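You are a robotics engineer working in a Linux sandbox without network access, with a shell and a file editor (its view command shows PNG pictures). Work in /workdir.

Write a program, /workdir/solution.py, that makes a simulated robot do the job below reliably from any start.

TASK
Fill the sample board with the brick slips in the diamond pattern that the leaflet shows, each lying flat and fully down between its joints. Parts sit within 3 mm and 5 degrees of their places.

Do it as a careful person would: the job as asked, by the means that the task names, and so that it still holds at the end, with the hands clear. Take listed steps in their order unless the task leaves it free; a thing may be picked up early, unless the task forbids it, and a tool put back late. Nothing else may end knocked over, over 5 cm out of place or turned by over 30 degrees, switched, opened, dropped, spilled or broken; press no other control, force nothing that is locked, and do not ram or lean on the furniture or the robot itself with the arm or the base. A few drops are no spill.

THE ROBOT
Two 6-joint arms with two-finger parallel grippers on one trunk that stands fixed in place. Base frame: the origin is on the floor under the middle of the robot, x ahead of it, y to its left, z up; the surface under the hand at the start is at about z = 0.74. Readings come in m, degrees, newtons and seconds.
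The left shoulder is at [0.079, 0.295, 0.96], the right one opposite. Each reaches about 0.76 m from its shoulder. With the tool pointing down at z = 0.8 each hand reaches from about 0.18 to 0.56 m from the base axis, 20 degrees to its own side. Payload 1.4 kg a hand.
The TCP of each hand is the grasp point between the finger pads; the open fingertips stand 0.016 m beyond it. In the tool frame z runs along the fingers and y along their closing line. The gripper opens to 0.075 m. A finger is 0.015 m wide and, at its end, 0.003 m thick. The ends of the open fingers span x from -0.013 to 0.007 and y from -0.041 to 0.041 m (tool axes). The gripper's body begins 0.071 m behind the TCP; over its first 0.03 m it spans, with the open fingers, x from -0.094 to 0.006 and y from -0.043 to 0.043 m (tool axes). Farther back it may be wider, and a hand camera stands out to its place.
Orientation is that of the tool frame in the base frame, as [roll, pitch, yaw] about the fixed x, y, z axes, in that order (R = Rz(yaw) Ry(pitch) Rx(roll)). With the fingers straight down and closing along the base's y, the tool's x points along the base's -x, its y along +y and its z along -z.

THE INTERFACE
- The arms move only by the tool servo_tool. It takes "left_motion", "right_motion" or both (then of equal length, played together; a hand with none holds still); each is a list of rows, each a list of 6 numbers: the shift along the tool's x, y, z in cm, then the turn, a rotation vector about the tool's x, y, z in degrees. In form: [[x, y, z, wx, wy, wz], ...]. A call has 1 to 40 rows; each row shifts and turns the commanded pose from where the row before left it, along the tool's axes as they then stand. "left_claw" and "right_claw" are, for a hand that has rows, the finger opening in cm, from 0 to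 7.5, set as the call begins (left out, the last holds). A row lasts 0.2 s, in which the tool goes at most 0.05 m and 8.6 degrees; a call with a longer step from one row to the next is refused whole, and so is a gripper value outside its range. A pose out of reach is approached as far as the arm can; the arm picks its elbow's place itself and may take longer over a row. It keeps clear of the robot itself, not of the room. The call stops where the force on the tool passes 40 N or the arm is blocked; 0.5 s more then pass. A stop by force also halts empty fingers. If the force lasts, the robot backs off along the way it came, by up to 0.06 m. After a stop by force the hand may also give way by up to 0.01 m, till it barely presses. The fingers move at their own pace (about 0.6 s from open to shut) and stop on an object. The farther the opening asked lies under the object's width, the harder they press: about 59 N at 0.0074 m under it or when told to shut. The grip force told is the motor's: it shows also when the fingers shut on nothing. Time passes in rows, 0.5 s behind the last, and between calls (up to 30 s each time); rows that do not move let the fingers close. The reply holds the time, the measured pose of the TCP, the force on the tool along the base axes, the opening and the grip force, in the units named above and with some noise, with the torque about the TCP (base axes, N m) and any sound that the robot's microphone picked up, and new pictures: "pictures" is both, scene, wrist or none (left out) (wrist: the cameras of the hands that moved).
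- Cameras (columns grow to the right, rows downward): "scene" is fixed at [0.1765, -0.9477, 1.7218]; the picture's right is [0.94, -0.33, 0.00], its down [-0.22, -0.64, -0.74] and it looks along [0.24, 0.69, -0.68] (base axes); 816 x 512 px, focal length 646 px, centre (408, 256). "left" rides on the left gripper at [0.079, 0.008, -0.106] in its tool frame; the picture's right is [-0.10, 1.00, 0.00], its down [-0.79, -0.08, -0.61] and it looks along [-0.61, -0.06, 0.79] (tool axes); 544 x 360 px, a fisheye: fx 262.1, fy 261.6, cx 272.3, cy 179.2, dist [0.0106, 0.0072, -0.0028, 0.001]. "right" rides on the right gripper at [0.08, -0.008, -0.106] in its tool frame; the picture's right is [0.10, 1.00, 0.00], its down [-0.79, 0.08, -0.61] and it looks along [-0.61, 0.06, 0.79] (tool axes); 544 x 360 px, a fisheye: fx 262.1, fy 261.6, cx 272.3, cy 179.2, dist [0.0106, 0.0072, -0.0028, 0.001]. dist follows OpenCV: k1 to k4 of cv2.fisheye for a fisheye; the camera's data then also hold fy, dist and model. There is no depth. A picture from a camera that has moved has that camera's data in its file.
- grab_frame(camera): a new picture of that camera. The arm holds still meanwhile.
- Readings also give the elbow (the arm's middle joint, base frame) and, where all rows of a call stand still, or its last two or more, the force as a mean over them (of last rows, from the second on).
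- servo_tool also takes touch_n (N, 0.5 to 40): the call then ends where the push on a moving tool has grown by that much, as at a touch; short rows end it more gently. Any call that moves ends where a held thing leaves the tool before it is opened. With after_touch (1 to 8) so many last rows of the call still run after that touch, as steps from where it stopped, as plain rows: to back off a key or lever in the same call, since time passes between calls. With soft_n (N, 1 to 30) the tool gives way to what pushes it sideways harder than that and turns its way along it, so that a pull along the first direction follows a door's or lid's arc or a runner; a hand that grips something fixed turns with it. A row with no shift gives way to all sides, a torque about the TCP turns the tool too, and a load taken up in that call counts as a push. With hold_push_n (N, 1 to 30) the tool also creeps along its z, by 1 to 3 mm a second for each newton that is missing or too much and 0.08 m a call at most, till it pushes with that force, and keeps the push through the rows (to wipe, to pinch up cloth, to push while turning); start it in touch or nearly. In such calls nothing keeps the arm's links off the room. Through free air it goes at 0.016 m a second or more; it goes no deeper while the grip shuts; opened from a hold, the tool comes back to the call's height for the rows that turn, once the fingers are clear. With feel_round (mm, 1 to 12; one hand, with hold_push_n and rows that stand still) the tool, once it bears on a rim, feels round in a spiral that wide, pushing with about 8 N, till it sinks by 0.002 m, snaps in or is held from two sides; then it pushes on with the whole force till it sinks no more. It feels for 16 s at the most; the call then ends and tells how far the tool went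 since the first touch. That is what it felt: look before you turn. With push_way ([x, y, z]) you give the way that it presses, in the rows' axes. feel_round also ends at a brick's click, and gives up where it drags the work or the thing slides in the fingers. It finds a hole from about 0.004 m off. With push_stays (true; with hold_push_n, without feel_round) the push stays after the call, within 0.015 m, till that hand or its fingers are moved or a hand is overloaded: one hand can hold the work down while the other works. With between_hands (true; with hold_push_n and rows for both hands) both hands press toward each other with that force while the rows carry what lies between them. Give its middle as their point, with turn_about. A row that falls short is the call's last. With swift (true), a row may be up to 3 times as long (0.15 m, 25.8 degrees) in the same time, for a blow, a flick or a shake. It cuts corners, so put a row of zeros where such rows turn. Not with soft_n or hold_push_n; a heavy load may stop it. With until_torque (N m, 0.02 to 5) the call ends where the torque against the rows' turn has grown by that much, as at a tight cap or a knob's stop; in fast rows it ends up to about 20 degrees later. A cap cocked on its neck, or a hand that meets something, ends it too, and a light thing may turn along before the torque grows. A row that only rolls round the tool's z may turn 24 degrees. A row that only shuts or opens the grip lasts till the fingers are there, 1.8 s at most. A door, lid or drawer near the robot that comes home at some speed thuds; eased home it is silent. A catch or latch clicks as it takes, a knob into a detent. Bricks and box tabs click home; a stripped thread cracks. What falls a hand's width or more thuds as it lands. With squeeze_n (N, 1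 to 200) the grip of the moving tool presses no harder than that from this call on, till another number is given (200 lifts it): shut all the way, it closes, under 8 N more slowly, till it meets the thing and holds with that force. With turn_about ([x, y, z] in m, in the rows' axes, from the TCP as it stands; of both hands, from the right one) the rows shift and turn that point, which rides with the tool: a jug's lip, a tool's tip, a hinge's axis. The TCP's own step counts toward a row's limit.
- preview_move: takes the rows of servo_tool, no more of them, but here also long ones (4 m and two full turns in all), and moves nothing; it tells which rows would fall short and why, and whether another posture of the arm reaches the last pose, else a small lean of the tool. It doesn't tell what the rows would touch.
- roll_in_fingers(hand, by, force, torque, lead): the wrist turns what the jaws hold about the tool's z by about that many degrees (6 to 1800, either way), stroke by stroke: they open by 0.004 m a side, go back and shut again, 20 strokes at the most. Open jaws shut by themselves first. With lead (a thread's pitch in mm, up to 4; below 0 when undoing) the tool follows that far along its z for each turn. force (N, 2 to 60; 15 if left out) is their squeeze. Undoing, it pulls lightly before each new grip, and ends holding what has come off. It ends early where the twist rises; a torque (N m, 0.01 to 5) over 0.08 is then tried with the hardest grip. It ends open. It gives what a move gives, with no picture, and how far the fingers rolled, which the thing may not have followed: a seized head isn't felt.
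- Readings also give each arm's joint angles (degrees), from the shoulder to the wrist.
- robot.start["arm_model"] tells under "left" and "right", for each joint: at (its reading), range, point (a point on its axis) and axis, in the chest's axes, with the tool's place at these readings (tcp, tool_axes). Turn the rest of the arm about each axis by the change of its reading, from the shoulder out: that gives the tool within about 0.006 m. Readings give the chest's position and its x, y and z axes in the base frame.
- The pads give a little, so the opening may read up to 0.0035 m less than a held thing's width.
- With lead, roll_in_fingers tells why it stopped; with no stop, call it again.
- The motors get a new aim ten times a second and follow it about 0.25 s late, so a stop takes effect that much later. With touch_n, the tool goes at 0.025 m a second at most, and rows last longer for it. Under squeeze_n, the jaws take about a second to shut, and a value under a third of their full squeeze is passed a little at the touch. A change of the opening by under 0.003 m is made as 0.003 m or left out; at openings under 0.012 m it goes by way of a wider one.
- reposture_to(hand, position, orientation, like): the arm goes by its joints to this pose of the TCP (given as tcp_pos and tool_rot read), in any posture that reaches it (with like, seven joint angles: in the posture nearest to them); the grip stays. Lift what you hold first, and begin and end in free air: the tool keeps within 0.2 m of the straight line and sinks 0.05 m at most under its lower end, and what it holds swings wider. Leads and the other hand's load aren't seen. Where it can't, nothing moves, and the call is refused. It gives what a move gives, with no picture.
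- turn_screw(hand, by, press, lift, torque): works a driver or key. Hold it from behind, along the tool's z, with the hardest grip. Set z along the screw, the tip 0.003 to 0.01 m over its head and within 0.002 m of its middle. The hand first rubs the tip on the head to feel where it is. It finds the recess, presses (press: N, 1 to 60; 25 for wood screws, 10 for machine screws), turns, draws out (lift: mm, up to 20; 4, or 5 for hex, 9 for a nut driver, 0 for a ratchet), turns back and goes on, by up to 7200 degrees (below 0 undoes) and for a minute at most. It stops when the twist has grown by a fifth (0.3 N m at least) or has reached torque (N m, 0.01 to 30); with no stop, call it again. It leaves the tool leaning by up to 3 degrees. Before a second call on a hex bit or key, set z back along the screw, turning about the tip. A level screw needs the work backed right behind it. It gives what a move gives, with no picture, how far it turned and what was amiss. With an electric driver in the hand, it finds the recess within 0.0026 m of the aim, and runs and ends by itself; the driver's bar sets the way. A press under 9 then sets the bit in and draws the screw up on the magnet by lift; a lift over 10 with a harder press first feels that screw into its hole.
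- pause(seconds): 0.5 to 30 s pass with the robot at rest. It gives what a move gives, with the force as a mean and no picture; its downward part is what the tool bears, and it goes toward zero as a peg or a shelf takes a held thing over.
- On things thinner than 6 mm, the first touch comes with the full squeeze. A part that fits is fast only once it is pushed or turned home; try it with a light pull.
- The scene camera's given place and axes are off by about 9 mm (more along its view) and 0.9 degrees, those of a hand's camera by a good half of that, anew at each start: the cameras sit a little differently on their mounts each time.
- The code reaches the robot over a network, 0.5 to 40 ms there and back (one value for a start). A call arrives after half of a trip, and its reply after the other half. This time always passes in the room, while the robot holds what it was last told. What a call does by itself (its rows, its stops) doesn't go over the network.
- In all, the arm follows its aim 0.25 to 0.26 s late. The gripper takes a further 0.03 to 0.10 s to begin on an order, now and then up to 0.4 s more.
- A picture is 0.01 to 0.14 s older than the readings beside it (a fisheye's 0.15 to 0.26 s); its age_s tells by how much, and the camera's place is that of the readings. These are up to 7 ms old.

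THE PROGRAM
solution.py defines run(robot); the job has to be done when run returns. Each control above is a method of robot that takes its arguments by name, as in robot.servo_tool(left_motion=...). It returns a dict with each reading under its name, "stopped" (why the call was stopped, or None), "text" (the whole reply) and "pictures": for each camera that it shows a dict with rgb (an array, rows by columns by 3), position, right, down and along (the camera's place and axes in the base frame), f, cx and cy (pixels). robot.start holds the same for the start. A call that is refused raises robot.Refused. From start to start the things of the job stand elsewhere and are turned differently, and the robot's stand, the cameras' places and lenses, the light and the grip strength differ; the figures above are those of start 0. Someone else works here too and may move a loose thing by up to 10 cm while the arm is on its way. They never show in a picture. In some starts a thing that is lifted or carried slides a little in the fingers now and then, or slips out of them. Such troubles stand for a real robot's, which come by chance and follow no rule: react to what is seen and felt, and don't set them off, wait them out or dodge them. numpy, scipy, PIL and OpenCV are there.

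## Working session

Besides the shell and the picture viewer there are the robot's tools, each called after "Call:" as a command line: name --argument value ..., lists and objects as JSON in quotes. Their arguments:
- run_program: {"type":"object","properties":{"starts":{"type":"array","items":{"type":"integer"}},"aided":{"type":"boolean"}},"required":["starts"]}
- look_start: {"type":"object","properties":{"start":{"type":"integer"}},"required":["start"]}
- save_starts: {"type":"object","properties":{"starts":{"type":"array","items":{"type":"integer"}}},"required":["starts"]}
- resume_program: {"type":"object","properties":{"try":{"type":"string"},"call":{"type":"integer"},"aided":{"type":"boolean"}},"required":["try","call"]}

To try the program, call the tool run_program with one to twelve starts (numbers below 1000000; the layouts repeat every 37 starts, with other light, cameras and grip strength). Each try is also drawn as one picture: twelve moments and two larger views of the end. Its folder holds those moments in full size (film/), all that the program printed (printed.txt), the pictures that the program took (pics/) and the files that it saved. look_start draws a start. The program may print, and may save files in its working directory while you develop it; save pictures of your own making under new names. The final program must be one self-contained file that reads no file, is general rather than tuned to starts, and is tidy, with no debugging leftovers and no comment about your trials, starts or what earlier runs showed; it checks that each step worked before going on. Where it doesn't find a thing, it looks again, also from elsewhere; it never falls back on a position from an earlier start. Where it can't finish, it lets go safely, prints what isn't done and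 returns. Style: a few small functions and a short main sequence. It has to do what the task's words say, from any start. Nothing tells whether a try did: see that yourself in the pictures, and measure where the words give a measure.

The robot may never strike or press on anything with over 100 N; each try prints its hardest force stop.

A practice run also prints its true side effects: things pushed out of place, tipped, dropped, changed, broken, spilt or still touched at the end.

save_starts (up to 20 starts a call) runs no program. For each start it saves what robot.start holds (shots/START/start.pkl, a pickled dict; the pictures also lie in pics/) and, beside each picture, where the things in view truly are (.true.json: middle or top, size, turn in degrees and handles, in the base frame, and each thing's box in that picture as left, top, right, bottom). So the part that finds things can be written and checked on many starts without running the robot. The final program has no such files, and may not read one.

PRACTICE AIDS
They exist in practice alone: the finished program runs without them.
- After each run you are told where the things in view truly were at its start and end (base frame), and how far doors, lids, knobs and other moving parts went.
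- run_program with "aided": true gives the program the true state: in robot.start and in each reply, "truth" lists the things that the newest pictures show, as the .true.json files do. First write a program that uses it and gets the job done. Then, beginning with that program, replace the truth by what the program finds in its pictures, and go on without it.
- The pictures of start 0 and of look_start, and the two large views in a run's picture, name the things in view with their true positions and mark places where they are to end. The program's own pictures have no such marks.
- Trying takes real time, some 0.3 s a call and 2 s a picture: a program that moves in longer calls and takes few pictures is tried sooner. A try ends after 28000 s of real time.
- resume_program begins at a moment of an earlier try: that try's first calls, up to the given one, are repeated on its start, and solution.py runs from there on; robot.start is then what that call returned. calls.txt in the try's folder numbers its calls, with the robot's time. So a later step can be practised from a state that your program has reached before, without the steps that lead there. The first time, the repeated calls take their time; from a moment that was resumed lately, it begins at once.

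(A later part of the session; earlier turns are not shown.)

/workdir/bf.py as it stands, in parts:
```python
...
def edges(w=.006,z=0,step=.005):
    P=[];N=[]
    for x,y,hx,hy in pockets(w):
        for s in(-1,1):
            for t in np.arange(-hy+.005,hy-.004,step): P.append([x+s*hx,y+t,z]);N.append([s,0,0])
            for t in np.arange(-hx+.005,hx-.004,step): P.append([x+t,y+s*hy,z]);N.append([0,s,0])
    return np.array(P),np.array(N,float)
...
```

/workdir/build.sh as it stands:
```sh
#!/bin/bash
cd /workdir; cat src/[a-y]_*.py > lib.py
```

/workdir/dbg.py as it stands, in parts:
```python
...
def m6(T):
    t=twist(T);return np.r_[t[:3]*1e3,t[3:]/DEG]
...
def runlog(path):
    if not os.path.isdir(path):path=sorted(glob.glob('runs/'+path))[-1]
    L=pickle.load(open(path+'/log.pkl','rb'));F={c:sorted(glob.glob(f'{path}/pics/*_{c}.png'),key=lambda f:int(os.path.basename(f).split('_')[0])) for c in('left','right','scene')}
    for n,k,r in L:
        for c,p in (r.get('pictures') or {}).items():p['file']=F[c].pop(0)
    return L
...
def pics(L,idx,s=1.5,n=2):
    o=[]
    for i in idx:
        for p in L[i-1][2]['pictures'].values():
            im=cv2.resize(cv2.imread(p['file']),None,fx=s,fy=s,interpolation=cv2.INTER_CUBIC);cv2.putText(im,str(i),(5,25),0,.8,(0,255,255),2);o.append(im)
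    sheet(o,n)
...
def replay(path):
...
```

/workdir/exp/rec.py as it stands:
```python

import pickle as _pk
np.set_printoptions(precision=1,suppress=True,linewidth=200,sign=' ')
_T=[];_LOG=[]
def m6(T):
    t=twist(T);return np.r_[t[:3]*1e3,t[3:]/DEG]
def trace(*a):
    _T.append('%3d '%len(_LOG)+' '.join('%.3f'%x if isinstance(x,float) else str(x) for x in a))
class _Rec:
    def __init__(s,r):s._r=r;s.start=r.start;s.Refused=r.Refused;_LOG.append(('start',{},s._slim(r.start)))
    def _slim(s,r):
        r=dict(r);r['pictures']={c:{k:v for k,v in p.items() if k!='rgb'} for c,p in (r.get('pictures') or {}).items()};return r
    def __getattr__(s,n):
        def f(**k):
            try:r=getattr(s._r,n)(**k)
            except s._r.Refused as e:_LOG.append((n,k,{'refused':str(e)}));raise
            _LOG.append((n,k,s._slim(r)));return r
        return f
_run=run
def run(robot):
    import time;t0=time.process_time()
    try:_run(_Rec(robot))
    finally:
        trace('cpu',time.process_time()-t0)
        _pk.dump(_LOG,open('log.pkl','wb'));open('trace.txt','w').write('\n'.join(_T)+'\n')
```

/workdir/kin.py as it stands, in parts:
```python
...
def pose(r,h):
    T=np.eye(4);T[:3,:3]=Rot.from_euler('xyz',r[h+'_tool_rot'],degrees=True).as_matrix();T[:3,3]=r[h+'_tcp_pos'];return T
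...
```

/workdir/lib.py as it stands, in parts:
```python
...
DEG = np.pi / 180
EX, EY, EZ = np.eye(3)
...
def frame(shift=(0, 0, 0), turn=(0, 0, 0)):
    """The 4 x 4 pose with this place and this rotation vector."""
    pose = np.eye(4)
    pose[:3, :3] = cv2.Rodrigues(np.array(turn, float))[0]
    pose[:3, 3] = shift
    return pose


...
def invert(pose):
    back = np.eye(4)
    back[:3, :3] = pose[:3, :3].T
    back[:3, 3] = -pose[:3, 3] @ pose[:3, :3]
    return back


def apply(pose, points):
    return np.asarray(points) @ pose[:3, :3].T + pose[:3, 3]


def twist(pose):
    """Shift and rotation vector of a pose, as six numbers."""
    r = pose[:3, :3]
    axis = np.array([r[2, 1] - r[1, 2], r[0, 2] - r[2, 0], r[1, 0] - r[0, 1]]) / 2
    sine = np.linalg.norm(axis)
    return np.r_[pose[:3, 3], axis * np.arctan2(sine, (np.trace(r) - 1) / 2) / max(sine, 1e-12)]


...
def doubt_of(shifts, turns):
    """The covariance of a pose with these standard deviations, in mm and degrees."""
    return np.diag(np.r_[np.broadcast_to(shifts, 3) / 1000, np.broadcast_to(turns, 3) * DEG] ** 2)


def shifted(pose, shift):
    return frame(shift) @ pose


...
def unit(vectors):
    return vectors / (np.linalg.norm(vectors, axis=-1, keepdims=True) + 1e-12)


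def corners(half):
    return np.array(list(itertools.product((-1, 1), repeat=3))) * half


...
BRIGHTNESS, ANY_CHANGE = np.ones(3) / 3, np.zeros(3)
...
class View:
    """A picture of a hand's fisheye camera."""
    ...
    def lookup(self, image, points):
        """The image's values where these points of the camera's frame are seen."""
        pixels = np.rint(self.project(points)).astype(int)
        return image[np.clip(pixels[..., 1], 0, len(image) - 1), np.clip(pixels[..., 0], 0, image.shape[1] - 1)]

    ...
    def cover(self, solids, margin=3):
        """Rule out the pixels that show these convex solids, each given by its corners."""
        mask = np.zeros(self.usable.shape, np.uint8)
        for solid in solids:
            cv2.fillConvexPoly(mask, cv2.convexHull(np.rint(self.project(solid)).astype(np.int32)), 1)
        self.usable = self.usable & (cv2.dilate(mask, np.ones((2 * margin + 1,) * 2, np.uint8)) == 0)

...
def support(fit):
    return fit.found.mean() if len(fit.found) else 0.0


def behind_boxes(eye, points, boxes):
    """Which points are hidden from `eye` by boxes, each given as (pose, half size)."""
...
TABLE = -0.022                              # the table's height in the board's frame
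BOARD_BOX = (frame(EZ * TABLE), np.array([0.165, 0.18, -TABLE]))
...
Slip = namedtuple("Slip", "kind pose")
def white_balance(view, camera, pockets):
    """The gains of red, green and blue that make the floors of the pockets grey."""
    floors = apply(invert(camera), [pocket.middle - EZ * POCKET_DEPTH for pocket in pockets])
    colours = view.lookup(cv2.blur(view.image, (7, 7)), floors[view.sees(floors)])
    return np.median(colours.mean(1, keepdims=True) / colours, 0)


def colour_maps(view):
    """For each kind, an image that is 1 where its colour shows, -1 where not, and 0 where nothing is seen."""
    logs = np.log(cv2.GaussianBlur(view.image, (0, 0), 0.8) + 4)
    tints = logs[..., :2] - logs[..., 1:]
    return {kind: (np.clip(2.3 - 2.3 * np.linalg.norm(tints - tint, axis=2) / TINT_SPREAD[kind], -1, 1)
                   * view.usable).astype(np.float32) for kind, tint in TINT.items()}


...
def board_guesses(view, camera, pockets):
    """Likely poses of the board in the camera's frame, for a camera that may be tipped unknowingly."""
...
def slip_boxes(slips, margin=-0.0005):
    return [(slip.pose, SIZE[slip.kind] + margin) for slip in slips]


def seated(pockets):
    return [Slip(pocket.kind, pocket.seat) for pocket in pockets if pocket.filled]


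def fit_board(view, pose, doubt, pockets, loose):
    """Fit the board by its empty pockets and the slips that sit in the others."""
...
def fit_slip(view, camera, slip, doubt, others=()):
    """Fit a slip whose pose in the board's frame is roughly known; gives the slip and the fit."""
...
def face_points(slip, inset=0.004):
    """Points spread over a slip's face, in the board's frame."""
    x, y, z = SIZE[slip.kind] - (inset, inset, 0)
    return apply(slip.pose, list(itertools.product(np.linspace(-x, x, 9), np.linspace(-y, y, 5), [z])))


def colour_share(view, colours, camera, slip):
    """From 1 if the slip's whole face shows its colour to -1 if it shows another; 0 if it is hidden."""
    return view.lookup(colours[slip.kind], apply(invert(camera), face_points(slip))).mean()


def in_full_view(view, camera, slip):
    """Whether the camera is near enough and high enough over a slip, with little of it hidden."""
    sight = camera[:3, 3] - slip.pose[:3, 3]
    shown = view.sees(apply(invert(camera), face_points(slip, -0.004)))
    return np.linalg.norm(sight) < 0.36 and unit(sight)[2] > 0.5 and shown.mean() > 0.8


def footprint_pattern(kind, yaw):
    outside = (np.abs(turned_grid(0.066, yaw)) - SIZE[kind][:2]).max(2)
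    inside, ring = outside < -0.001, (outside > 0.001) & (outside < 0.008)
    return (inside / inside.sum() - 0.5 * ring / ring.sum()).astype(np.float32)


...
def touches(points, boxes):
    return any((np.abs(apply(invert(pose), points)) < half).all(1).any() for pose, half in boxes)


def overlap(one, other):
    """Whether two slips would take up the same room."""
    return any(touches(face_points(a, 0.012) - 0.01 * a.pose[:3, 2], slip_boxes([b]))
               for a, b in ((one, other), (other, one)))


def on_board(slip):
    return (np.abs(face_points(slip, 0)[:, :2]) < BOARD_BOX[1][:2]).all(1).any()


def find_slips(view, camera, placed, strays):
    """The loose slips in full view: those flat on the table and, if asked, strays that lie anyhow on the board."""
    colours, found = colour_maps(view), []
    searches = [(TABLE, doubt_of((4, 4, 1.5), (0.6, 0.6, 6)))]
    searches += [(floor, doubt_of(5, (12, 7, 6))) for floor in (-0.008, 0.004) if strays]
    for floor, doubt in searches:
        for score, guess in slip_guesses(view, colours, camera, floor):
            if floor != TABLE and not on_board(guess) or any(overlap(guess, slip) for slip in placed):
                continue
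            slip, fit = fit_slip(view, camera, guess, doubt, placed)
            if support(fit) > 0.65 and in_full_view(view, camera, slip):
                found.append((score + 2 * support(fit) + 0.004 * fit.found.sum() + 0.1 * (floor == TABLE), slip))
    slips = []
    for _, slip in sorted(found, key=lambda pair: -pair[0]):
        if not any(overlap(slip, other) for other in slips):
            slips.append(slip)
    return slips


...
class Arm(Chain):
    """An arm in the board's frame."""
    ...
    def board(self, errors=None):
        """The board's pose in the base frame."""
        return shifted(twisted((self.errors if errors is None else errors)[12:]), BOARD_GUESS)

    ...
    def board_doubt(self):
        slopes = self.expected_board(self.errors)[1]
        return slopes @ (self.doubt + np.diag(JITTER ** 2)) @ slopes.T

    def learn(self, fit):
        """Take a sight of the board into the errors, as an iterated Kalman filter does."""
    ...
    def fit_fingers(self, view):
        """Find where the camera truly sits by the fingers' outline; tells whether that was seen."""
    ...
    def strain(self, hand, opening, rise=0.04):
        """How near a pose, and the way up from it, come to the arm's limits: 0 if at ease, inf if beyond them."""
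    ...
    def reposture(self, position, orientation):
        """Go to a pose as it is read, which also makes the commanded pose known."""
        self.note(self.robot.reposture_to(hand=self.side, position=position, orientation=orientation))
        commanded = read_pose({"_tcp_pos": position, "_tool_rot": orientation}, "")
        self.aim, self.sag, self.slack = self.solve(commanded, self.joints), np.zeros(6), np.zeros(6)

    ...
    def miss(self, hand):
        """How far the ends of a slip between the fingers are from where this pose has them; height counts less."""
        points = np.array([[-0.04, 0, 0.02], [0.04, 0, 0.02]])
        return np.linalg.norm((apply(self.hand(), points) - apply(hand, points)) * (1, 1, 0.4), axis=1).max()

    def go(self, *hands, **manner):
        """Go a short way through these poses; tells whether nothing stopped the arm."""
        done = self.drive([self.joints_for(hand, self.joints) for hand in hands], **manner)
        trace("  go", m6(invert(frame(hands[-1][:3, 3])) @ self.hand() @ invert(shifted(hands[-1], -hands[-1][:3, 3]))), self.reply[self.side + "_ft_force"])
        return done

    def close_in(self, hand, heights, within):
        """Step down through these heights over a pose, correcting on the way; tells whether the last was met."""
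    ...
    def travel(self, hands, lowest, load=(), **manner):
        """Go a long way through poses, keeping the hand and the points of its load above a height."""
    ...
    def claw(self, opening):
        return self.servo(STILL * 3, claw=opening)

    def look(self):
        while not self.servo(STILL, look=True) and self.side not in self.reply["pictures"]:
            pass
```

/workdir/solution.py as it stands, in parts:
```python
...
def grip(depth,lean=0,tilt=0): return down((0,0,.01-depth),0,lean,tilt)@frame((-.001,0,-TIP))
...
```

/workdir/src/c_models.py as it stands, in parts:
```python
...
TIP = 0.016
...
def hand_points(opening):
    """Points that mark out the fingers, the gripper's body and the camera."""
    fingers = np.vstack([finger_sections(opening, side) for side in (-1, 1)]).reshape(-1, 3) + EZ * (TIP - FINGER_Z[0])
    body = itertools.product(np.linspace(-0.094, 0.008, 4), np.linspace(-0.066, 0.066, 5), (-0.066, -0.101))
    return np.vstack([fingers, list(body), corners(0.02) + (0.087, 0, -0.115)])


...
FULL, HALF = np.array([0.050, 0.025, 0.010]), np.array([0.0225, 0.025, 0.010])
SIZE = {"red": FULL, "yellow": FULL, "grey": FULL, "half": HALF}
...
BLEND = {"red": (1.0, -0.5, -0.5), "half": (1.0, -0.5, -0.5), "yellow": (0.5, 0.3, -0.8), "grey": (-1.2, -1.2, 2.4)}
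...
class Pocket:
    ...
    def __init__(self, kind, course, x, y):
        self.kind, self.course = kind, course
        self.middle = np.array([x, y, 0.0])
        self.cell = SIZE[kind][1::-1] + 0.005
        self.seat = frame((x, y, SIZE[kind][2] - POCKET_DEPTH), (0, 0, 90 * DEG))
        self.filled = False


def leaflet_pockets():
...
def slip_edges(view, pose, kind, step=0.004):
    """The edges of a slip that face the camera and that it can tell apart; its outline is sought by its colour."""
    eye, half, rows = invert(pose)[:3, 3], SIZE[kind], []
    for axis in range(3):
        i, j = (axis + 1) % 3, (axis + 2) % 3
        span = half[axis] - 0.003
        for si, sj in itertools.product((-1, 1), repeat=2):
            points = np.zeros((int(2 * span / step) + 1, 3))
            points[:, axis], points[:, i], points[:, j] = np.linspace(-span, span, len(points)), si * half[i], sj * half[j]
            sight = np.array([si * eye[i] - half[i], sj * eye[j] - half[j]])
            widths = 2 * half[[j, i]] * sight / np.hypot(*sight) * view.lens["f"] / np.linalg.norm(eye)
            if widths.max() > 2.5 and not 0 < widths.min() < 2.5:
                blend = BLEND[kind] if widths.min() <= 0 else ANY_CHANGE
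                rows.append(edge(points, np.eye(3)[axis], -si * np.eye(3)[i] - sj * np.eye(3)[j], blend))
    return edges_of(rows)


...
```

View /workdir/v/a.png

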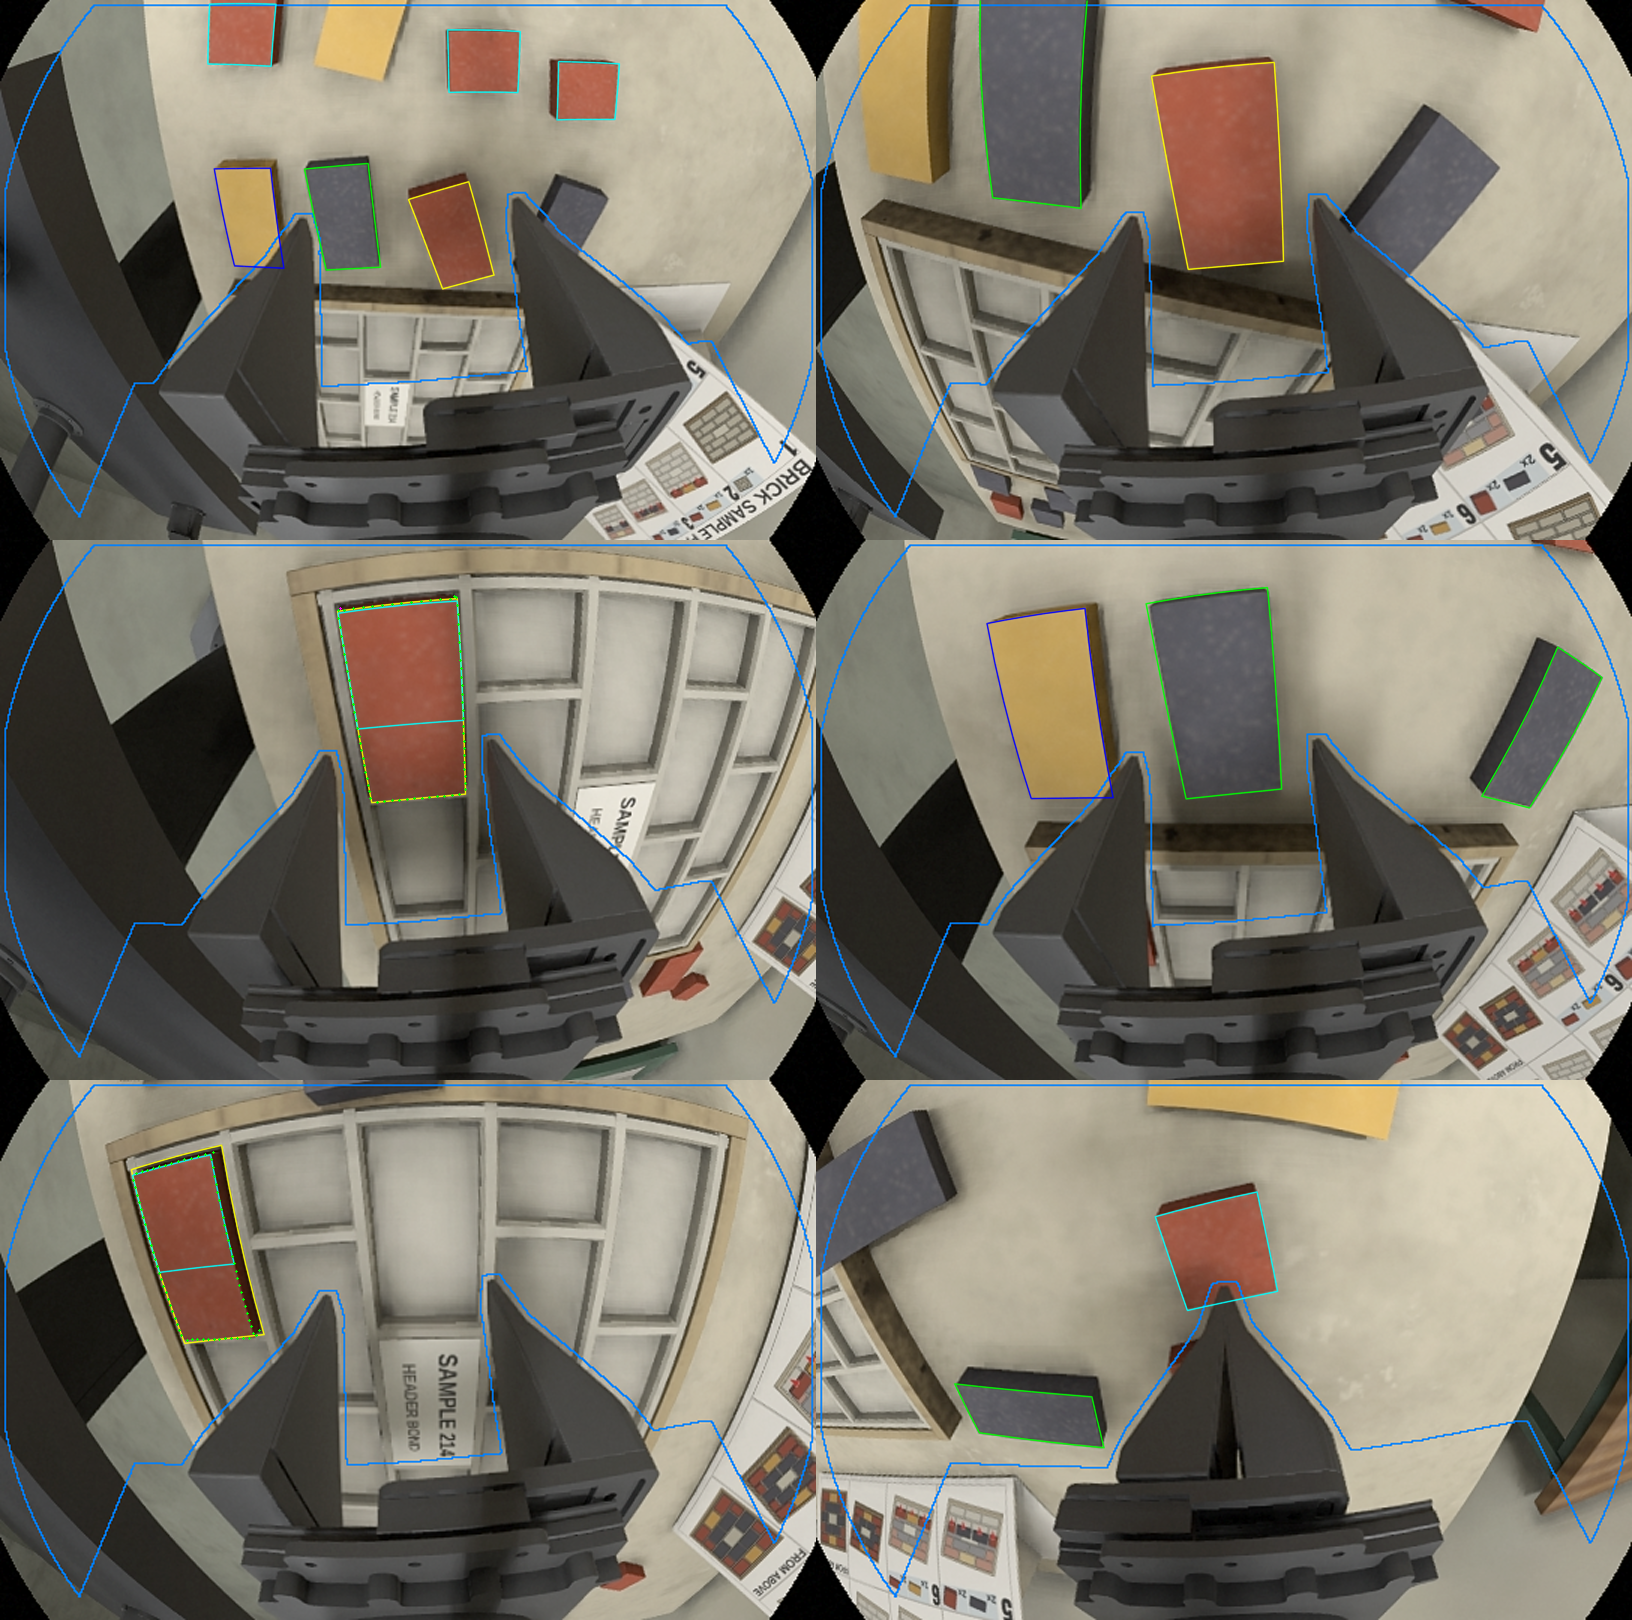

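```bash
cd /workdir && cat > ed.py <<'E'
def sub(path,*pairs):
    s=open('/workdir/src/'+path).read()
    for a,b in zip(pairs[::2],pairs[1::2]):
        assert s.count(a)==1,(path,a,s.count(a))
        s=s.replace(a,b)
    open('/workdir/src/'+path,'w').write(s)
E
python - <<'E'
from ed import sub
sub('c_models.py','''            if widths.max() > 2.5 and not 0 < widths.min() < 2.5:
                blend = BLEND[kind] if widths.min() <= 0 else ANY_CHANGE''','''            if widths.max() > 2.5:
                blend = BLEND[kind] if widths.min() < 2.5 else ANY_CHANGE''')
sub('e_finding.py','''def footprint_pattern(''','''def seen_all_round(fit):
    """Whether most of a slip's edges were found, and some on each of its four sides."""
    level = fit.edges.along[:, 2] == 0
    sides = [fit.found & level & (fit.edges.across[:, axis] == sign) for axis in (0, 1) for sign in (-1, 1)]
    return support(fit) > 0.65 and min(side.sum() for side in sides) >= 4


def evenness(view, camera, slip):
    """The share of a slip's face that is as bright at the rim as a little farther in."""
    rim, inner = (view.lookup(view.image, apply(invert(camera), face_points(slip, inset))).sum(1) + 10
                  for inset in (0.002, 0.009))
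    return (np.abs(np.log(rim / inner)) < 0.15).mean()


def footprint_pattern(''',
'''            if support(fit) > 0.65 and in_full_view(view, camera, slip):
                found.append((score + 2 * support(fit) + 0.004 * fit.found.sum() + 0.1 * (floor == TABLE), slip))''',
'''            if seen_all_round(fit) and in_full_view(view, camera, slip):
                score += 2 * support(fit) + 2 * evenness(view, camera, slip) + 0.004 * fit.found.sum()
                found.append((score + 0.1 * (floor == TABLE), slip))''',
'''        if not any(overlap(slip, other) for other in slips):
            slips.append(slip)''','''        face = face_points(slip, 0.008)
        beyond = face + 0.2 * (face - camera[:3, 3])
        if behind_boxes(camera[:3, 3], beyond, slip_boxes(slips)).mean() < 0.4:
            slips.append(slip)''')
E
cat > src/g_plan.py <<'E'


# ---------------------------------------------------------------- choosing grips and moves

# A slip to carry: how it lies in the hand, the hand's pose and opening to take it, and where it is to lie.
Carry = namedtuple("Carry", "arm slip hand opening held target")
# A slip to slide under the shut fingertips: the hand's pose on its face, and the way to go.
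Slide = namedtuple("Slide", "arm slip hand opening way")
NO_MOVE = (np.inf, None)
LABEL = frame(EZ * FULL[2], EZ * 90 * DEG)  # where a slip is passed from one grip to another
ABOUT_TURN = frame(turn=EZ * np.pi)
TABLE_BOX = (frame(EZ * (TABLE - 0.106)), np.array([1, 1, 0.1]))
# All the room that the leaflet's easel may take up behind the board.
EASEL_BOX = (frame((0.19, 0, TABLE), EY * 27 * DEG) @ frame((0.1, 0, 0.14)), np.array([0.1, 0.28, 0.16]))


def downward(place, yaw, lean=0.0):
    """The hand with its fingertips on a place, leaning by so many degrees about its closing line."""
    return (frame(place, EZ * yaw * DEG) @ frame(turn=EX * np.pi) @ frame(turn=EY * lean * DEG)
            @ frame((-0.001, 0, -TIP)))


def cheapest(options):
    return min(options, key=lambda option: option[0], default=NO_MOVE)


def least_strain(arm, options, opening):
    """Of hand poses, each with a cost, the one for which that cost and the arm's strain are least."""
    best = NO_MOVE
    for cost, hand in sorted(options, key=lambda option: option[0]):
        if cost < best[0]:
            best = cheapest([best, (cost + arm.strain(hand, opening), hand)])
    return best


def span(held):
    """The width of a held slip between the fingers."""
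    return 2 * np.abs(np.rint(held.pose[1, :3])) @ SIZE[held.kind]


def near_easel(hand, opening):
    points = apply(hand, hand_points(opening))
    return touches(points[points[:, 2] > 0.025], [EASEL_BOX])


def grips(kind):
    """The ways in which a slip may lie in the hand, each with a cost, the best first."""
    options = []
    for lean, depth, yaw in itertools.product((0, -12, 12, -24, 24, -33, 33), (0.013, 0.008), (0, 90)):
        if yaw == 0 or kind == "half":
            hand = downward(EZ * (SIZE[kind][2] - depth + 0.005 * abs(np.sin(lean * DEG))), yaw, lean)
            options.append(((lean / 28) ** 2 + 1.5 * (depth < 0.01) + 0.2 * (yaw > 0), Slip(kind, invert(hand))))
    return sorted(options, key=lambda option: option[0])


def best_pick(arm, slip, held, obstacles):
    """The cost, pose and opening of the hand that takes a slip into this grip."""
    for extra, room in ((0, 0.016), (1, 0.007)):
        opening, options = span(held) + room, []
        for turn, tilt in itertools.product((np.eye(4), ABOUT_TURN), (0, -8, 8)):
            tilted = frame(EZ * TIP, EX * tilt * DEG) @ frame(-EZ * TIP)
            hand = slip.pose @ turn @ invert(held.pose) @ tilted
            if not touches(apply(hand, hand_points(opening)), obstacles) and not near_easel(hand, opening):
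                options.append((extra + abs(tilt) / 8, hand))
        if options:
            return least_strain(arm, options, opening) + (opening,)
    return np.inf, None, None


def best_setting(arm, held, target):
    """The cost and pose of the hand that sets a held slip down: flat or, for reach, with one edge first."""
    options = []
    for turn, side, tilt in itertools.product((np.eye(4), ABOUT_TURN), (-1, 1), (0, 6, 12, 20, 28)):
        across = side * np.rint(held.pose[1, :3]) * (1, 1, 0)
        low_edge = SIZE[held.kind] * (across - EZ)
        tipped = frame(low_edge - across * tilt * 6e-5, np.cross(EZ, across) * tilt * DEG) @ frame(-low_edge)
        hand = target @ turn @ tipped @ invert(held.pose)
        if apply(hand, hand_points(0.05)[72:])[:, 2].min() > 0.025:
            options.append((tilt / 8, hand))
    return least_strain(arm, options, span(held) + 0.007)


def obstacles_for(slip, slips):
    others = [other for other in slips if other is not slip]
    return slip_boxes(others, 0.0015) + [BOARD_BOX, TABLE_BOX]


def best_carry(arm, choices, target, slips):
    """The cheapest way for an arm to carry one of the slips, each with a cost, to a target."""
    best = NO_MOVE
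    for grip_cost, held in grips(choices[0][1].kind):
        if grip_cost + cheapest(choices)[0] >= best[0]:
            break
        grip_cost += best_setting(arm, held, target)[0]
        for cost, slip in choices:
            if grip_cost + cost < best[0]:
                pick_cost, hand, opening = best_pick(arm, slip, held, obstacles_for(slip, slips))
                best = cheapest([best, (grip_cost + cost + pick_cost, Carry(arm, slip, hand, opening, held, target))])
    return best


def best_slide(arm, slip, way):
    """The cost and move by which an arm slides a slip along a way."""
    out = unit((apply(arm.board(), slip.pose[:3, 3]) - arm.points[0]) * (1, 1, 0)) @ arm.board()[:3, :3]
    face, options = apply(slip.pose, EZ * FULL[2]), []
    for lean in (0, -15, 15, -25, 25, -35, 35):
        hand = downward(face, np.degrees(np.arctan2(-out[1], -out[0])), lean)
        cost = (lean / 28) ** 2 + near_easel(hand, 0) + arm.strain(shifted(hand, way), 0)
        options.append((cost, hand))
    cost, hand = least_strain(arm, options, 0)
    return cost, Slide(arm, slip, hand, 0.075, way)


def best_fetch(arm, slip, slips):
    """The cheapest slide over the table that brings a slip to where the arm can take it."""
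    best, held, obstacles = NO_MOVE, grips(slip.kind)[0][1], obstacles_for(slip, slips)
    for length, angle in itertools.product((0.05, 0.08, 0.11, 0.15), np.radians(np.arange(0, 360, 22.5))):
        way, cost = length * np.array([np.cos(angle), np.sin(angle), 0]), 10 * length
        stages = [Slip(slip.kind, shifted(slip.pose, share * way)) for share in (0.4, 0.7, 1, 1.15)]
        cost += sum(touches(face_points(stage, -0.003) - EZ * 0.01, obstacles) for stage in stages)
        if cost < best[0] and not on_board(stages[-1]) and abs(stages[-1].pose[1, 3]) < 0.52:
            cost += best_pick(arm, stages[2], held, obstacles)[0] + min(1, best_pick(arm, stages[1], held, obstacles)[0])
            if cost < best[0]:
                slide_cost, slide = best_slide(arm, slip, way)
                best = cheapest([best, (cost + slide_cost, slide)])
    return best


def best_gaze(arm, point):
    """The hand's pose from which the camera looks down on a point, past the fingertips."""
    sight = unit(np.array([-0.3, 0, 1]))
    options = []
    for yaw, lean, slant in itertools.product((90, -90, 135, -135, 180), (17, 0), (0, 15, 30, -20)):
        hand = frame(turn=-EY * slant * DEG) @ downward(np.zeros(3), yaw, lean)
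        hand = shifted(hand, point - apply(hand, arm.mount[:3, 3] + 0.25 * sight))
        if not near_easel(hand, 0.075):
            options.append((3 * (1 + (hand[:3, :3] @ sight)[2]) + 0.1 * (yaw != 90 * arm.sign), hand))
    return least_strain(arm, options, 0.075)
E
cat > src/h_job.py <<'E'


# ---------------------------------------------------------------- the job

HOVER = 0.05
PARK = (0.3, 0.43, 0.92)


class Job:
    """What is known of the board and the slips, and the skills that change it."""

    def __init__(self, robot):
        self.arms = [Arm(robot, side) for side in ("left", "right")]
        self.pockets = sorted(leaflet_pockets(), key=lambda pocket: (pocket.course, abs(pocket.middle[1])))
        self.loose, self.fresh, self.working = [], [], None

    def slips(self):
        return self.loose + seated(self.pockets)

    def headroom(self):
        """The height at which things pass safely over all slips."""
        return max([0.01] + [face_points(slip, 0)[:, 2].max() for slip in self.loose]) + 0.018

    def use(self, arm):
        """Take the other arm out of this one's way."""
        other, self.working = self.working, arm
        if other not in (None, arm):
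            park = invert(other.board()) @ downward(np.multiply(PARK, (1, other.sign, 1)), other.sign * 100)
            other.travel([park], self.headroom() + 0.02)
            self.fresh = []

    def visit(self, arm, hand, opening=0.075):
        """Bring an empty hand to a pose and take a picture there."""
        self.use(arm)
        if not arm.travel([hand], self.headroom() + 0.01, look=True, claw=opening):
            arm.look()

    def track(self, arm, view):
        """Correct the arm's errors by the board in its picture; tells whether that was seen well."""
        fit = fit_board(view, invert(arm.camera()), arm.board_doubt(), self.pockets, self.loose)
        trace("board", support(fit), len(fit.found), m6(arm.camera() @ fit.pose))
        good = support(fit) > 0.62 and fit.found.sum() > 50
        if good:
            arm.learn(fit)
        return good

    def scan(self, arm, strays=False):
        """Bring the list of loose slips up to date by the arm's newest picture."""
        view = arm.view()
        self.track(arm, view)
        camera = arm.camera()
        strays = strays or any(on_board(slip) for slip in self.loose)
        self.fresh = find_slips(view, camera, seated(self.pockets), strays)
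        colours = colour_maps(view)
        self.loose = self.fresh + [slip for slip in self.loose if not any(overlap(slip, new) for new in self.fresh)
                                   and colour_share(view, colours, camera, slip) > -0.2]
        trace("scan", [(s.kind, *m6(s.pose).round().astype(int).tolist()) for s in self.fresh], len(self.loose))

    def find_board(self, arm):
        """Find the board, and learn the arm's errors by seeing it from several sides."""
        for place in ((-0.02, 0.04, 0.16), (0.06, 0.0, 0.19), (-0.08, 0.1, 0.19)):
            self.visit(arm, downward(np.multiply(place, (1, arm.sign, 1)), arm.sign * 90))
            fingers_seen = arm.fit_fingers(View(arm.reply["pictures"][arm.side]))
            view = arm.view()
            fits = [fit_board(view, guess, doubt_of(6, 2.5), self.pockets, [])
                    for guess in board_guesses(view, arm.camera(), self.pockets)]
            fit = max(fits, key=lambda fit: fit.found.sum())
            trace("first", fingers_seen, support(fit), len(fit.found))
            if fingers_seen and support(fit) > 0.75 and fit.found.sum() > 150:
                arm.learn(fit)
                arm.balance = white_balance(view, arm.camera(), self.pockets)
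                break
        else:
            return False
        for place, yaw in (((-0.04, 0.03, 0.1), 180), ((0, 0.16, 0.1), 100)):
            self.visit(arm, downward(np.multiply(place, (1, arm.sign, 1)), arm.sign * yaw))
            self.track(arm, arm.view())
        return True

    def gaze(self, arm, point, strays=False):
        """Look for slips round a point, if the arm can get a view of it."""
        _, hand = best_gaze(arm, np.array(point))
        if hand is not None:
            self.visit(arm, hand)
            self.scan(arm, strays)

    def survey(self, arm, spots):
        for x, y in spots:
            self.gaze(arm, (x, arm.sign * y, TABLE), strays=y < 0.25)

    def choose(self, pocket):
        """The next move toward filling a pocket, or None."""
        slips, choices = self.slips(), []
        for slip in self.loose:
            if slip.kind == pocket.kind:
                sighted = any(slip is new for new in self.fresh)
                choices.append((-2 * slip.pose[0, 3] - 3 * on_board(slip) - 0.3 * sighted, slip))
        if not choices:
            return None
        for _, slip in choices:
            way = (pocket.middle - slip.pose[:3, 3]) * (1, 1, 0)
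            if np.linalg.norm(way) < 0.012 and abs(slip.pose[1, 0]) > np.cos(6 * DEG) and pocket.slides < 3:
                cost, move = cheapest([best_slide(arm, slip, way) for arm in self.arms_by_turn()])
                if cost < np.inf:
                    return move
        best = cheapest([best_carry(arm, choices, pocket.seat, slips) for arm in self.arms_by_turn()])
        for extra, target in ((2.5, pocket.seat), (4, LABEL)):
            for arm in self.arms if extra < best[0] else ():
                off_label = [choice for choice in choices if np.linalg.norm(choice[1].pose[:2, 3]) > 0.02]
                if target is LABEL and off_label:
                    cost, move = best_carry(arm, off_label, LABEL, slips)
                    best = cheapest([best, (extra + cost, move)])
                reach = min(cost + best_setting(arm, held, target)[0] for cost, held in grips(pocket.kind)[:10])
                for _, slip in off_label:
                    if extra + reach < best[0] and arm.sign * slip.pose[1, 3] > 0:
                        cost, move = best_fetch(arm, slip, slips)
                        best = cheapest([best, (extra + reach + cost + 2 * (target is LABEL), move)])
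        trace("CHOSE", pocket.kind, pocket.course, best[0], best[1] and (type(best[1]).__name__, best[1].arm.side, m6(best[1].slip.pose)))
        return best[1] if best[0] < np.inf else None

    def arms_by_turn(self):
        return sorted(self.arms, key=lambda arm: arm is not self.working)

    def sighted(self, move):
        """Whether the move's slip has just been seen from about where the move begins."""
        away = twist(invert(move.arm.hand()) @ shifted(move.hand, EZ * HOVER))
        return (move.arm is self.working and any(move.slip is slip for slip in self.fresh)
                and np.linalg.norm(away[:3]) < 0.03 and np.linalg.norm(away[3:]) < 30 * DEG)

    def take_off_list(self, slip):
        self.loose, self.fresh = [other for other in self.loose if other is not slip], []

    def rise(self, arm, look=False):
        """Lift the hand straight up from where it is."""
        if not arm.go(shifted(arm.hand(), EZ * 0.015), shifted(arm.hand(), EZ * HOVER), look=look) and look:
            arm.look()

    def regard(self, arm, held):
        """How the slip lies in the hand by the newest picture, or None if it is gone; also tracks the board."""
        view = arm.view()
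        if abs(arm.opening - span(held)) > 0.004:
            return None
        camera = arm.camera()
        guess = Slip(held.kind, arm.hand() @ held.pose)
        turn = np.kron(np.eye(2), held.pose[:3, :3])
        fits = [fit_slip(view, camera, guess, turn.T @ doubt_of(*spread) @ turn)
                for spread in (((3, 1.5, 2), (2, 3, 1.5)), ((8, 1.5, 5), (2, 12, 1.5)))]
        slip, fit = max(fits, key=lambda pair: support(pair[1]))
        trace("held", support(fit), len(fit.found), m6(invert(held.pose) @ arm.mount @ fit.pose))
        view.cover([apply(fit.pose, corners(SIZE[held.kind]))])
        self.track(arm, view)
        return Slip(held.kind, arm.mount @ fit.pose) if support(fit) > 0.6 else held

    def pick(self, move):
        """Take the slip and lift it; gives how it lies in the hand, or None."""
        arm = move.arm
        arm.go(shifted(move.hand, EZ * 0.03), claw=move.opening, step=0.02)
        if arm.close_in(move.hand, [0.024, 0.019], 0.002) and arm.go(move.hand, free=False) and arm.miss(move.hand) < 0.004:
            arm.claw(0)
            trace("width", arm.opening, arm.reply[arm.side + "_grip_force"])
            if abs(arm.opening - span(move.held)) < 0.004:
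                self.take_off_list(move.slip)
                self.rise(arm, look=True)
                return self.regard(arm, move.held)
            arm.claw(move.opening)
        return None

    def set_down(self, arm, held, target):
        """Lower the held slip onto its target, again if it catches on a joint; tells whether it is still held."""
        _, hand = best_setting(arm, held, target)
        if hand is None:
            return False
        goal = hand @ held.pose
        trace("setting", m6(invert(target) @ goal), m6(held.pose))
        load = apply(held.pose, corners(SIZE[held.kind]))
        over = shifted(hand, EZ * (self.headroom() - apply(hand, load)[:, 2].min()))
        start = arm.hand()[:3, 3]
        round_laid = start[0] > over[0, 3] and abs(start[1]) > 0.22
        way = [shifted(over, EY * (np.sign(start[1]) * 0.24 - over[1, 3]))] * int(round_laid) + [over]
        if not arm.travel(way, self.headroom(), [load], look=True):
            arm.look()
        for attempt in range(3):
            for heights, within in (([0.026, 0.021, 0.018], 0.003), ([0.015, 0.013], 0.0009)):
                held = self.regard(arm, held)
                if held is None:
                    return False
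                hand = goal @ invert(held.pose)
                arm.close_in(hand, heights, within)
                if within > 0.001:
                    arm.look()
            trace("off", m6(invert(goal) @ arm.hand() @ held.pose))
            rest = shifted(hand, EZ * max(0, -apply(hand, hand_points(span(held)))[:, 2].min()))
            arm.go(shifted(rest, -EZ * 0.004), step=0.004, free=False)
            load = apply(held.pose, corners(SIZE[held.kind]))
            short = (apply(arm.hand(), load) - apply(rest, load))[:, 2].max()
            trace("DOWN", short * 1000, attempt)
            if short < 0.004 or attempt == 2:
                return True
            if not arm.go(shifted(hand, EZ * 0.03), look=True):
                arm.look()

    def carry(self, move, pocket):
        arm = move.arm
        held = self.pick(move)
        done = held is not None and self.set_down(arm, held, move.target)
        if not done and arm.opening > 0.01 and held is not None:
            arm.travel([shifted(move.hand, EZ * HOVER)], self.headroom() + 0.02)
            arm.go(shifted(move.hand, EZ * 0.004), free=False)
        arm.claw(span(move.held) + 0.007)
        self.rise(arm, look=True)
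        if done and move.target is pocket.seat:
            self.check(arm, pocket)
        if not pocket.filled:
            self.recover(arm)

    def slide(self, move, pocket):
        """Press on a slip with the shut fingertips and drag it; the soft arm has to be sent well past the goal."""
        arm = move.arm
        arm.go(shifted(move.hand, EZ * 0.02), claw=0, step=0.02)
        if arm.close_in(move.hand, [0.012], 0.002):
            pressed = shifted(move.hand, -EZ * 0.025)
            beyond = shifted(pressed, move.way + 0.025 * unit(move.way))
            arm.go(pressed, beyond, step=0.005, free=False)
        self.rise(arm)
        self.take_off_list(move.slip)
        self.visit(arm, shifted(move.hand, move.way + EZ * HOVER))
        if np.linalg.norm(move.slip.pose[:2, 3] + move.way[:2] - pocket.middle[:2]) < 0.001:
            pocket.slides += 1
            self.check(arm, pocket)
        if not pocket.filled:
            self.recover(arm)

    def check(self, arm, pocket):
        """Judge by the newest picture whether the right slip lies fully down in a pocket."""
        view, was = arm.view(), pocket.filled
        pocket.filled = True
        self.track(arm, view)
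        pocket.filled = False
        camera = arm.camera()
        fits = [fit_slip(view, camera, Slip(pocket.kind, pocket.seat), doubt, seated(self.pockets))
                for doubt in (doubt_of(1.5, 1.5), doubt_of(4, (8, 5, 3)))]
        slip, fit = max(fits, key=lambda pair: support(pair[1]))
        off = twist(invert(pocket.seat) @ slip.pose)
        pocket.filled = (seen_all_round(fit) and np.abs(off[:2]).max() < 0.0028 and off[2] < 0.003
                         and np.abs(off[3:]).max() < 3.2 * DEG)
        trace("CHECK", pocket.kind, pocket.filled, support(fit), len(fit.found), m6(invert(pocket.seat) @ slip.pose))

    def recover(self, arm):
        """Look round the hand for a slip that has not ended in its pocket."""
        self.gaze(arm, arm.hand()[:3, 3] * (1, 1, 0), strays=True)

    def fill(self, pocket):
        """Make moves till the pocket is filled, looking round whenever none can be made."""
        searched = False
        for _ in range(20):
            move = None if pocket.filled else self.choose(pocket)
            if move is None and (searched or pocket.filled):
                return
            if move is None:
                searched = True
                for arm in self.arms_by_turn():
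                    self.survey(arm, itertools.product((-0.1, 0.05, 0.2), (0.08, 0.26, 0.44)))
            elif not self.sighted(move):
                self.visit(move.arm, shifted(move.hand, EZ * HOVER), move.opening)
                self.scan(move.arm)
            elif isinstance(move, Carry):
                self.carry(move, pocket)
            else:
                self.slide(move, pocket)


def run(robot):
    job = Job(robot)
    for arm in job.arms:
        arm.reposture([PARK[0], arm.sign * PARK[1], PARK[2]], [180, 0, arm.sign * 100])
    for arm in job.arms[::-1]:
        if not job.find_board(arm):
            print("Not done: the sample board was not found.")
            return
        job.survey(arm, ((-0.04, 0.35), (0.14, 0.35)))
    for pocket in job.pockets:
        job.fill(pocket)
    job.use(None)
    for pocket in job.pockets:
        if not pocket.filled:
            print(f"Not done: no {pocket.kind} slip lies at y = {pocket.middle[1]:.3f} m in course {pocket.course + 1}.")
E
python - <<'E'
from ed import sub
sub('c_models.py','self.filled = False','self.filled, self.slides = False, 0')
E
cat > mk.sh <<'E'
#!/bin/bash
cd /workdir; ./build.sh; cat lib.py exp/rec.py > solution.py; python -c "import ast;ast.parse(open('solution.py').read())"
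E
chmod +x mk.sh; ./mk.sh
cat > t.py <<'E'
from dbg import *
import time
for i,a,v in replay('007*'):
    if a.first:a.balance=white_balance(v,a.camera(),leaflet_pockets())
    if i==7:break
a.mount
S=find_slips(v,a.camera(),[],True)
J=Job(a.robot);J.arms[0]=a;J.arms[1].errors[12:]=a.errors[12:];J.loose=S;J.working=a
lib.trace=print
for p in J.pockets:
    t=time.time();m=J.choose(p);print(time.time()-t)
for pt in((-.04,.35,-.02),(.14,.35,-.02),(.2,.26,-.02),(-.1,.08,0)):
    c,h=best_gaze(a,np.array(pt));print(c,h[:3,3],h[:3,2],h[:3,0])
print(best_fetch(a,S[0],S)[1].way)
E
python t.py
```

```text
CHOSE yellow 0 1.6013716278886143 ('Carry', 'left', array([-127.48,  263.15,  -13.24,   -0.08,    0.03,   90.4 ]))
0.7268297672271729
CHOSE red 0 3.7880170141383163 ('Carry', 'left', array([ 50.51, 253.81, -13.6 ,   0.1 ,  -0.06, 112.98]))
2.2696995735168457
CHOSE red 0 -0.10101359810658218 ('Carry', 'left', array([ 50.51, 253.81, -13.6 ,   0.1 ,  -0.06, 112.98]))
0.9574482440948486
CHOSE grey 1 0.9791897730038276 ('Carry', 'left', array([-44.22, 266.74, -12.82,   0.18,  -0.26,  96.89]))
0.8647506237030029
CHOSE grey 1 0.2284535402684226 ('Carry', 'left', array([-44.22, 266.74, -12.82,   0.18,  -0.26,  96.89]))
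0.7864432334899902
CHOSE half 1 2.230274830092001 ('Carry', 'left', array([134.2 , 396.44, -12.28,  -0.13,   0.17, 100.63]))
2.1164183616638184
CHOSE half 1 -0.26839707473363184 ('Carry', 'left', array([134.2 , 396.44, -12.28,  -0.13,   0.17, 100.63]))
1.7370193004608154
CHOSE grey 2 0.8231403575199107 ('Carry', 'left', array([-44.22, 266.74, -12.82,   0.18,  -0.26,  96.89]))
0.7743113040924072
CHOSE grey 2 0.08844647996889035 ('Carry', 'left', array([-44.22, 266.74, -12.82,   0.18,  -0.26,  96.89]))
0.8062825202941895
CHOSE grey 3 0.08844647996889035 ('Carry', 'left', array([-44.22, 266.74, -12.82,   0.18,  -0.26,  96.89]))
0.6418123245239258
CHOSE grey 3 0.08844647996889035 ('Carry', 'left', array([-44.22, 266.74, -12.82,   0.18,  -0.26,  96.89]))
0.6511962413787842
CHOSE half 3 0.4662968028173885 ('Carry', 'left', array([134.2 , 396.44, -12.28,  -0.13,   0.17, 100.63]))
0.8931286334991455
CHOSE half 3 -0.26839707473363184 ('Carry', 'left', array([134.2 , 396.44, -12.28,  -0.13,   0.17, 100.63]))
1.1266939640045166
CHOSE yellow 4 0.2549686849118954 ('Carry', 'left', array([-127.48,  263.15,  -13.24,   -0.08,    0.03,   90.4 ]))
0.32535719871520996
CHOSE red 4 0.0826598712811729 ('Carry', 'left', array([ 50.51, 253.81, -13.6 ,   0.1 ,  -0.06, 112.98]))
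0.6698088645935059
CHOSE red 4 -0.10101359810658218 ('Carry', 'left', array([ 50.51, 253.81, -13.6 ,   0.1 ,  -0.06, 112.98]))
0.6820251941680908
4.1330718172916114e-05 [-0.05  0.31  0.1 ] [ 0.    0.29 -0.96] [0.   0.96 0.29]
0.10226244354089775 [0.1  0.31 0.1 ] [ 0.25  0.29 -0.92] [-0.08  0.96  0.28]
0.20226244354089742 [0.17 0.3  0.1 ] [ 0.25 -0.29 -0.92] [-0.08 -0.96  0.28]
0.10004133071817292 [-0.07  0.1   0.12] [-0.21 -0.21 -0.96] [-0.68 -0.68  0.29]
[0.05 0.   0.  ]
```

Call:
run_program --starts '[3]' --aided true

```text
start 3: the program ran to its end; ended at 30 s after 7 calls; force stops 0; side effects: none; picture: runs/009_start3/film.png
truly, at the start (base frame, m): red brick slip middle [0.556, -0.21, 0.75], turned -97.0 degrees; yellow brick slip middle [0.342, 0.458, 0.75], turned -75.0 degrees; red brick slip middle [0.252, -0.367, 0.75], turned -74.0 degrees; red half slip middle [0.557, -0.355, 0.75], turned -7.0 degrees; grey brick slip middle [0.337, 0.326, 0.75], turned -88.0 degrees; grey brick slip middle [0.335, -0.2, 0.75], turned -90.0 degrees; red half slip middle [0.585, 0.427, 0.75], turned -60.0 degrees; grey brick slip middle [0.352, -0.37, 0.75], turned -87.0 degrees; grey brick slip middle [0.427, -0.23, 0.75], turned -93.0 degrees; red half slip middle [0.431, -0.365, 0.75], turned -94.0 degrees; grey brick slip middle [0.577, 0.304, 0.75], turned 111.0 degrees; grey brick slip middle [0.222, -0.215, 0.75], turned -73.0 degrees; red half slip middle [0.481, 0.432, 0.75], turned -100.0 degrees; red brick slip middle [0.453, 0.328, 0.75], turned -86.0 degrees; yellow brick slip middle [0.238, 0.32, 0.75], turned -62.0 degrees; red brick slip middle [0.216, 0.445, 0.75], turned -91.0 degrees
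truly, at the end (base frame, m): red brick slip middle [0.556, -0.21, 0.75], turned -97.0 degrees; yellow brick slip middle [0.342, 0.458, 0.75], turned -75.0 degrees; red brick slip middle [0.252, -0.367, 0.75], turned -74.0 degrees; red half slip middle [0.557, -0.355, 0.75], turned -7.0 degrees; grey brick slip middle [0.337, 0.326, 0.75], turned -88.0 degrees; grey brick slip middle [0.335, -0.2, 0.75], turned -90.0 degrees; red half slip middle [0.585, 0.427, 0.75], turned -60.0 degrees; grey brick slip middle [0.352, -0.37, 0.75], turned -87.0 degrees; grey brick slip middle [0.427, -0.23, 0.75], turned -93.0 degrees; red half slip middle [0.431, -0.365, 0.75], turned -94.0 degrees; grey brick slip middle [0.577, 0.304, 0.75], turned 111.0 degrees; grey brick slip middle [0.222, -0.215, 0.75], turned -73.0 degrees; red half slip middle [0.481, 0.432, 0.75], turned -100.0 degrees; red brick slip middle [0.453, 0.328, 0.75], turned -86.0 degrees; yellow brick slip middle [0.238, 0.32, 0.75], turned -62.0 degrees; red brick slip middle [0.216, 0.445, 0.75], turned -91.0 degrees
Not done: the sample board was not found.
```

```bash
cd /workdir && cat runs/009_start3/trace.txt; python -c "
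from dbg import *
L=runlog('009*');pics(L,[4,5,6,7],1.2)
for n,k,r in L[1:]:print(n,r['right_tcp_pos'],r['right_tool_rot'],r['stopped'])
"
```

```text
  5 first True 0.251 315
  6 first True 0.290 262
  8 first True 0.423 248
  8 cpu 7.891
reposture_to [0.3137, -0.1127, 0.9605] [179.3, 0.2, -180.0] None
reposture_to [0.3004, -0.4307, 0.9193] [179.7, -0.3, -99.9] None
servo_tool [0.4247, -0.1705, 0.9432] [-179.9, 0.1, 76.3] None
servo_tool [0.4249, -0.1712, 0.9432] [-179.7, -0.1, 76.1] None
servo_tool [0.425, -0.1712, 0.9432] [-179.8, -0.1, 76.1] None
servo_tool [0.3996, -0.0736, 0.951] [-179.9, 0.6, -170.6] None
servo_tool [0.5075, -0.1325, 0.9769] [177.0, -2.5, 79.6] None
```

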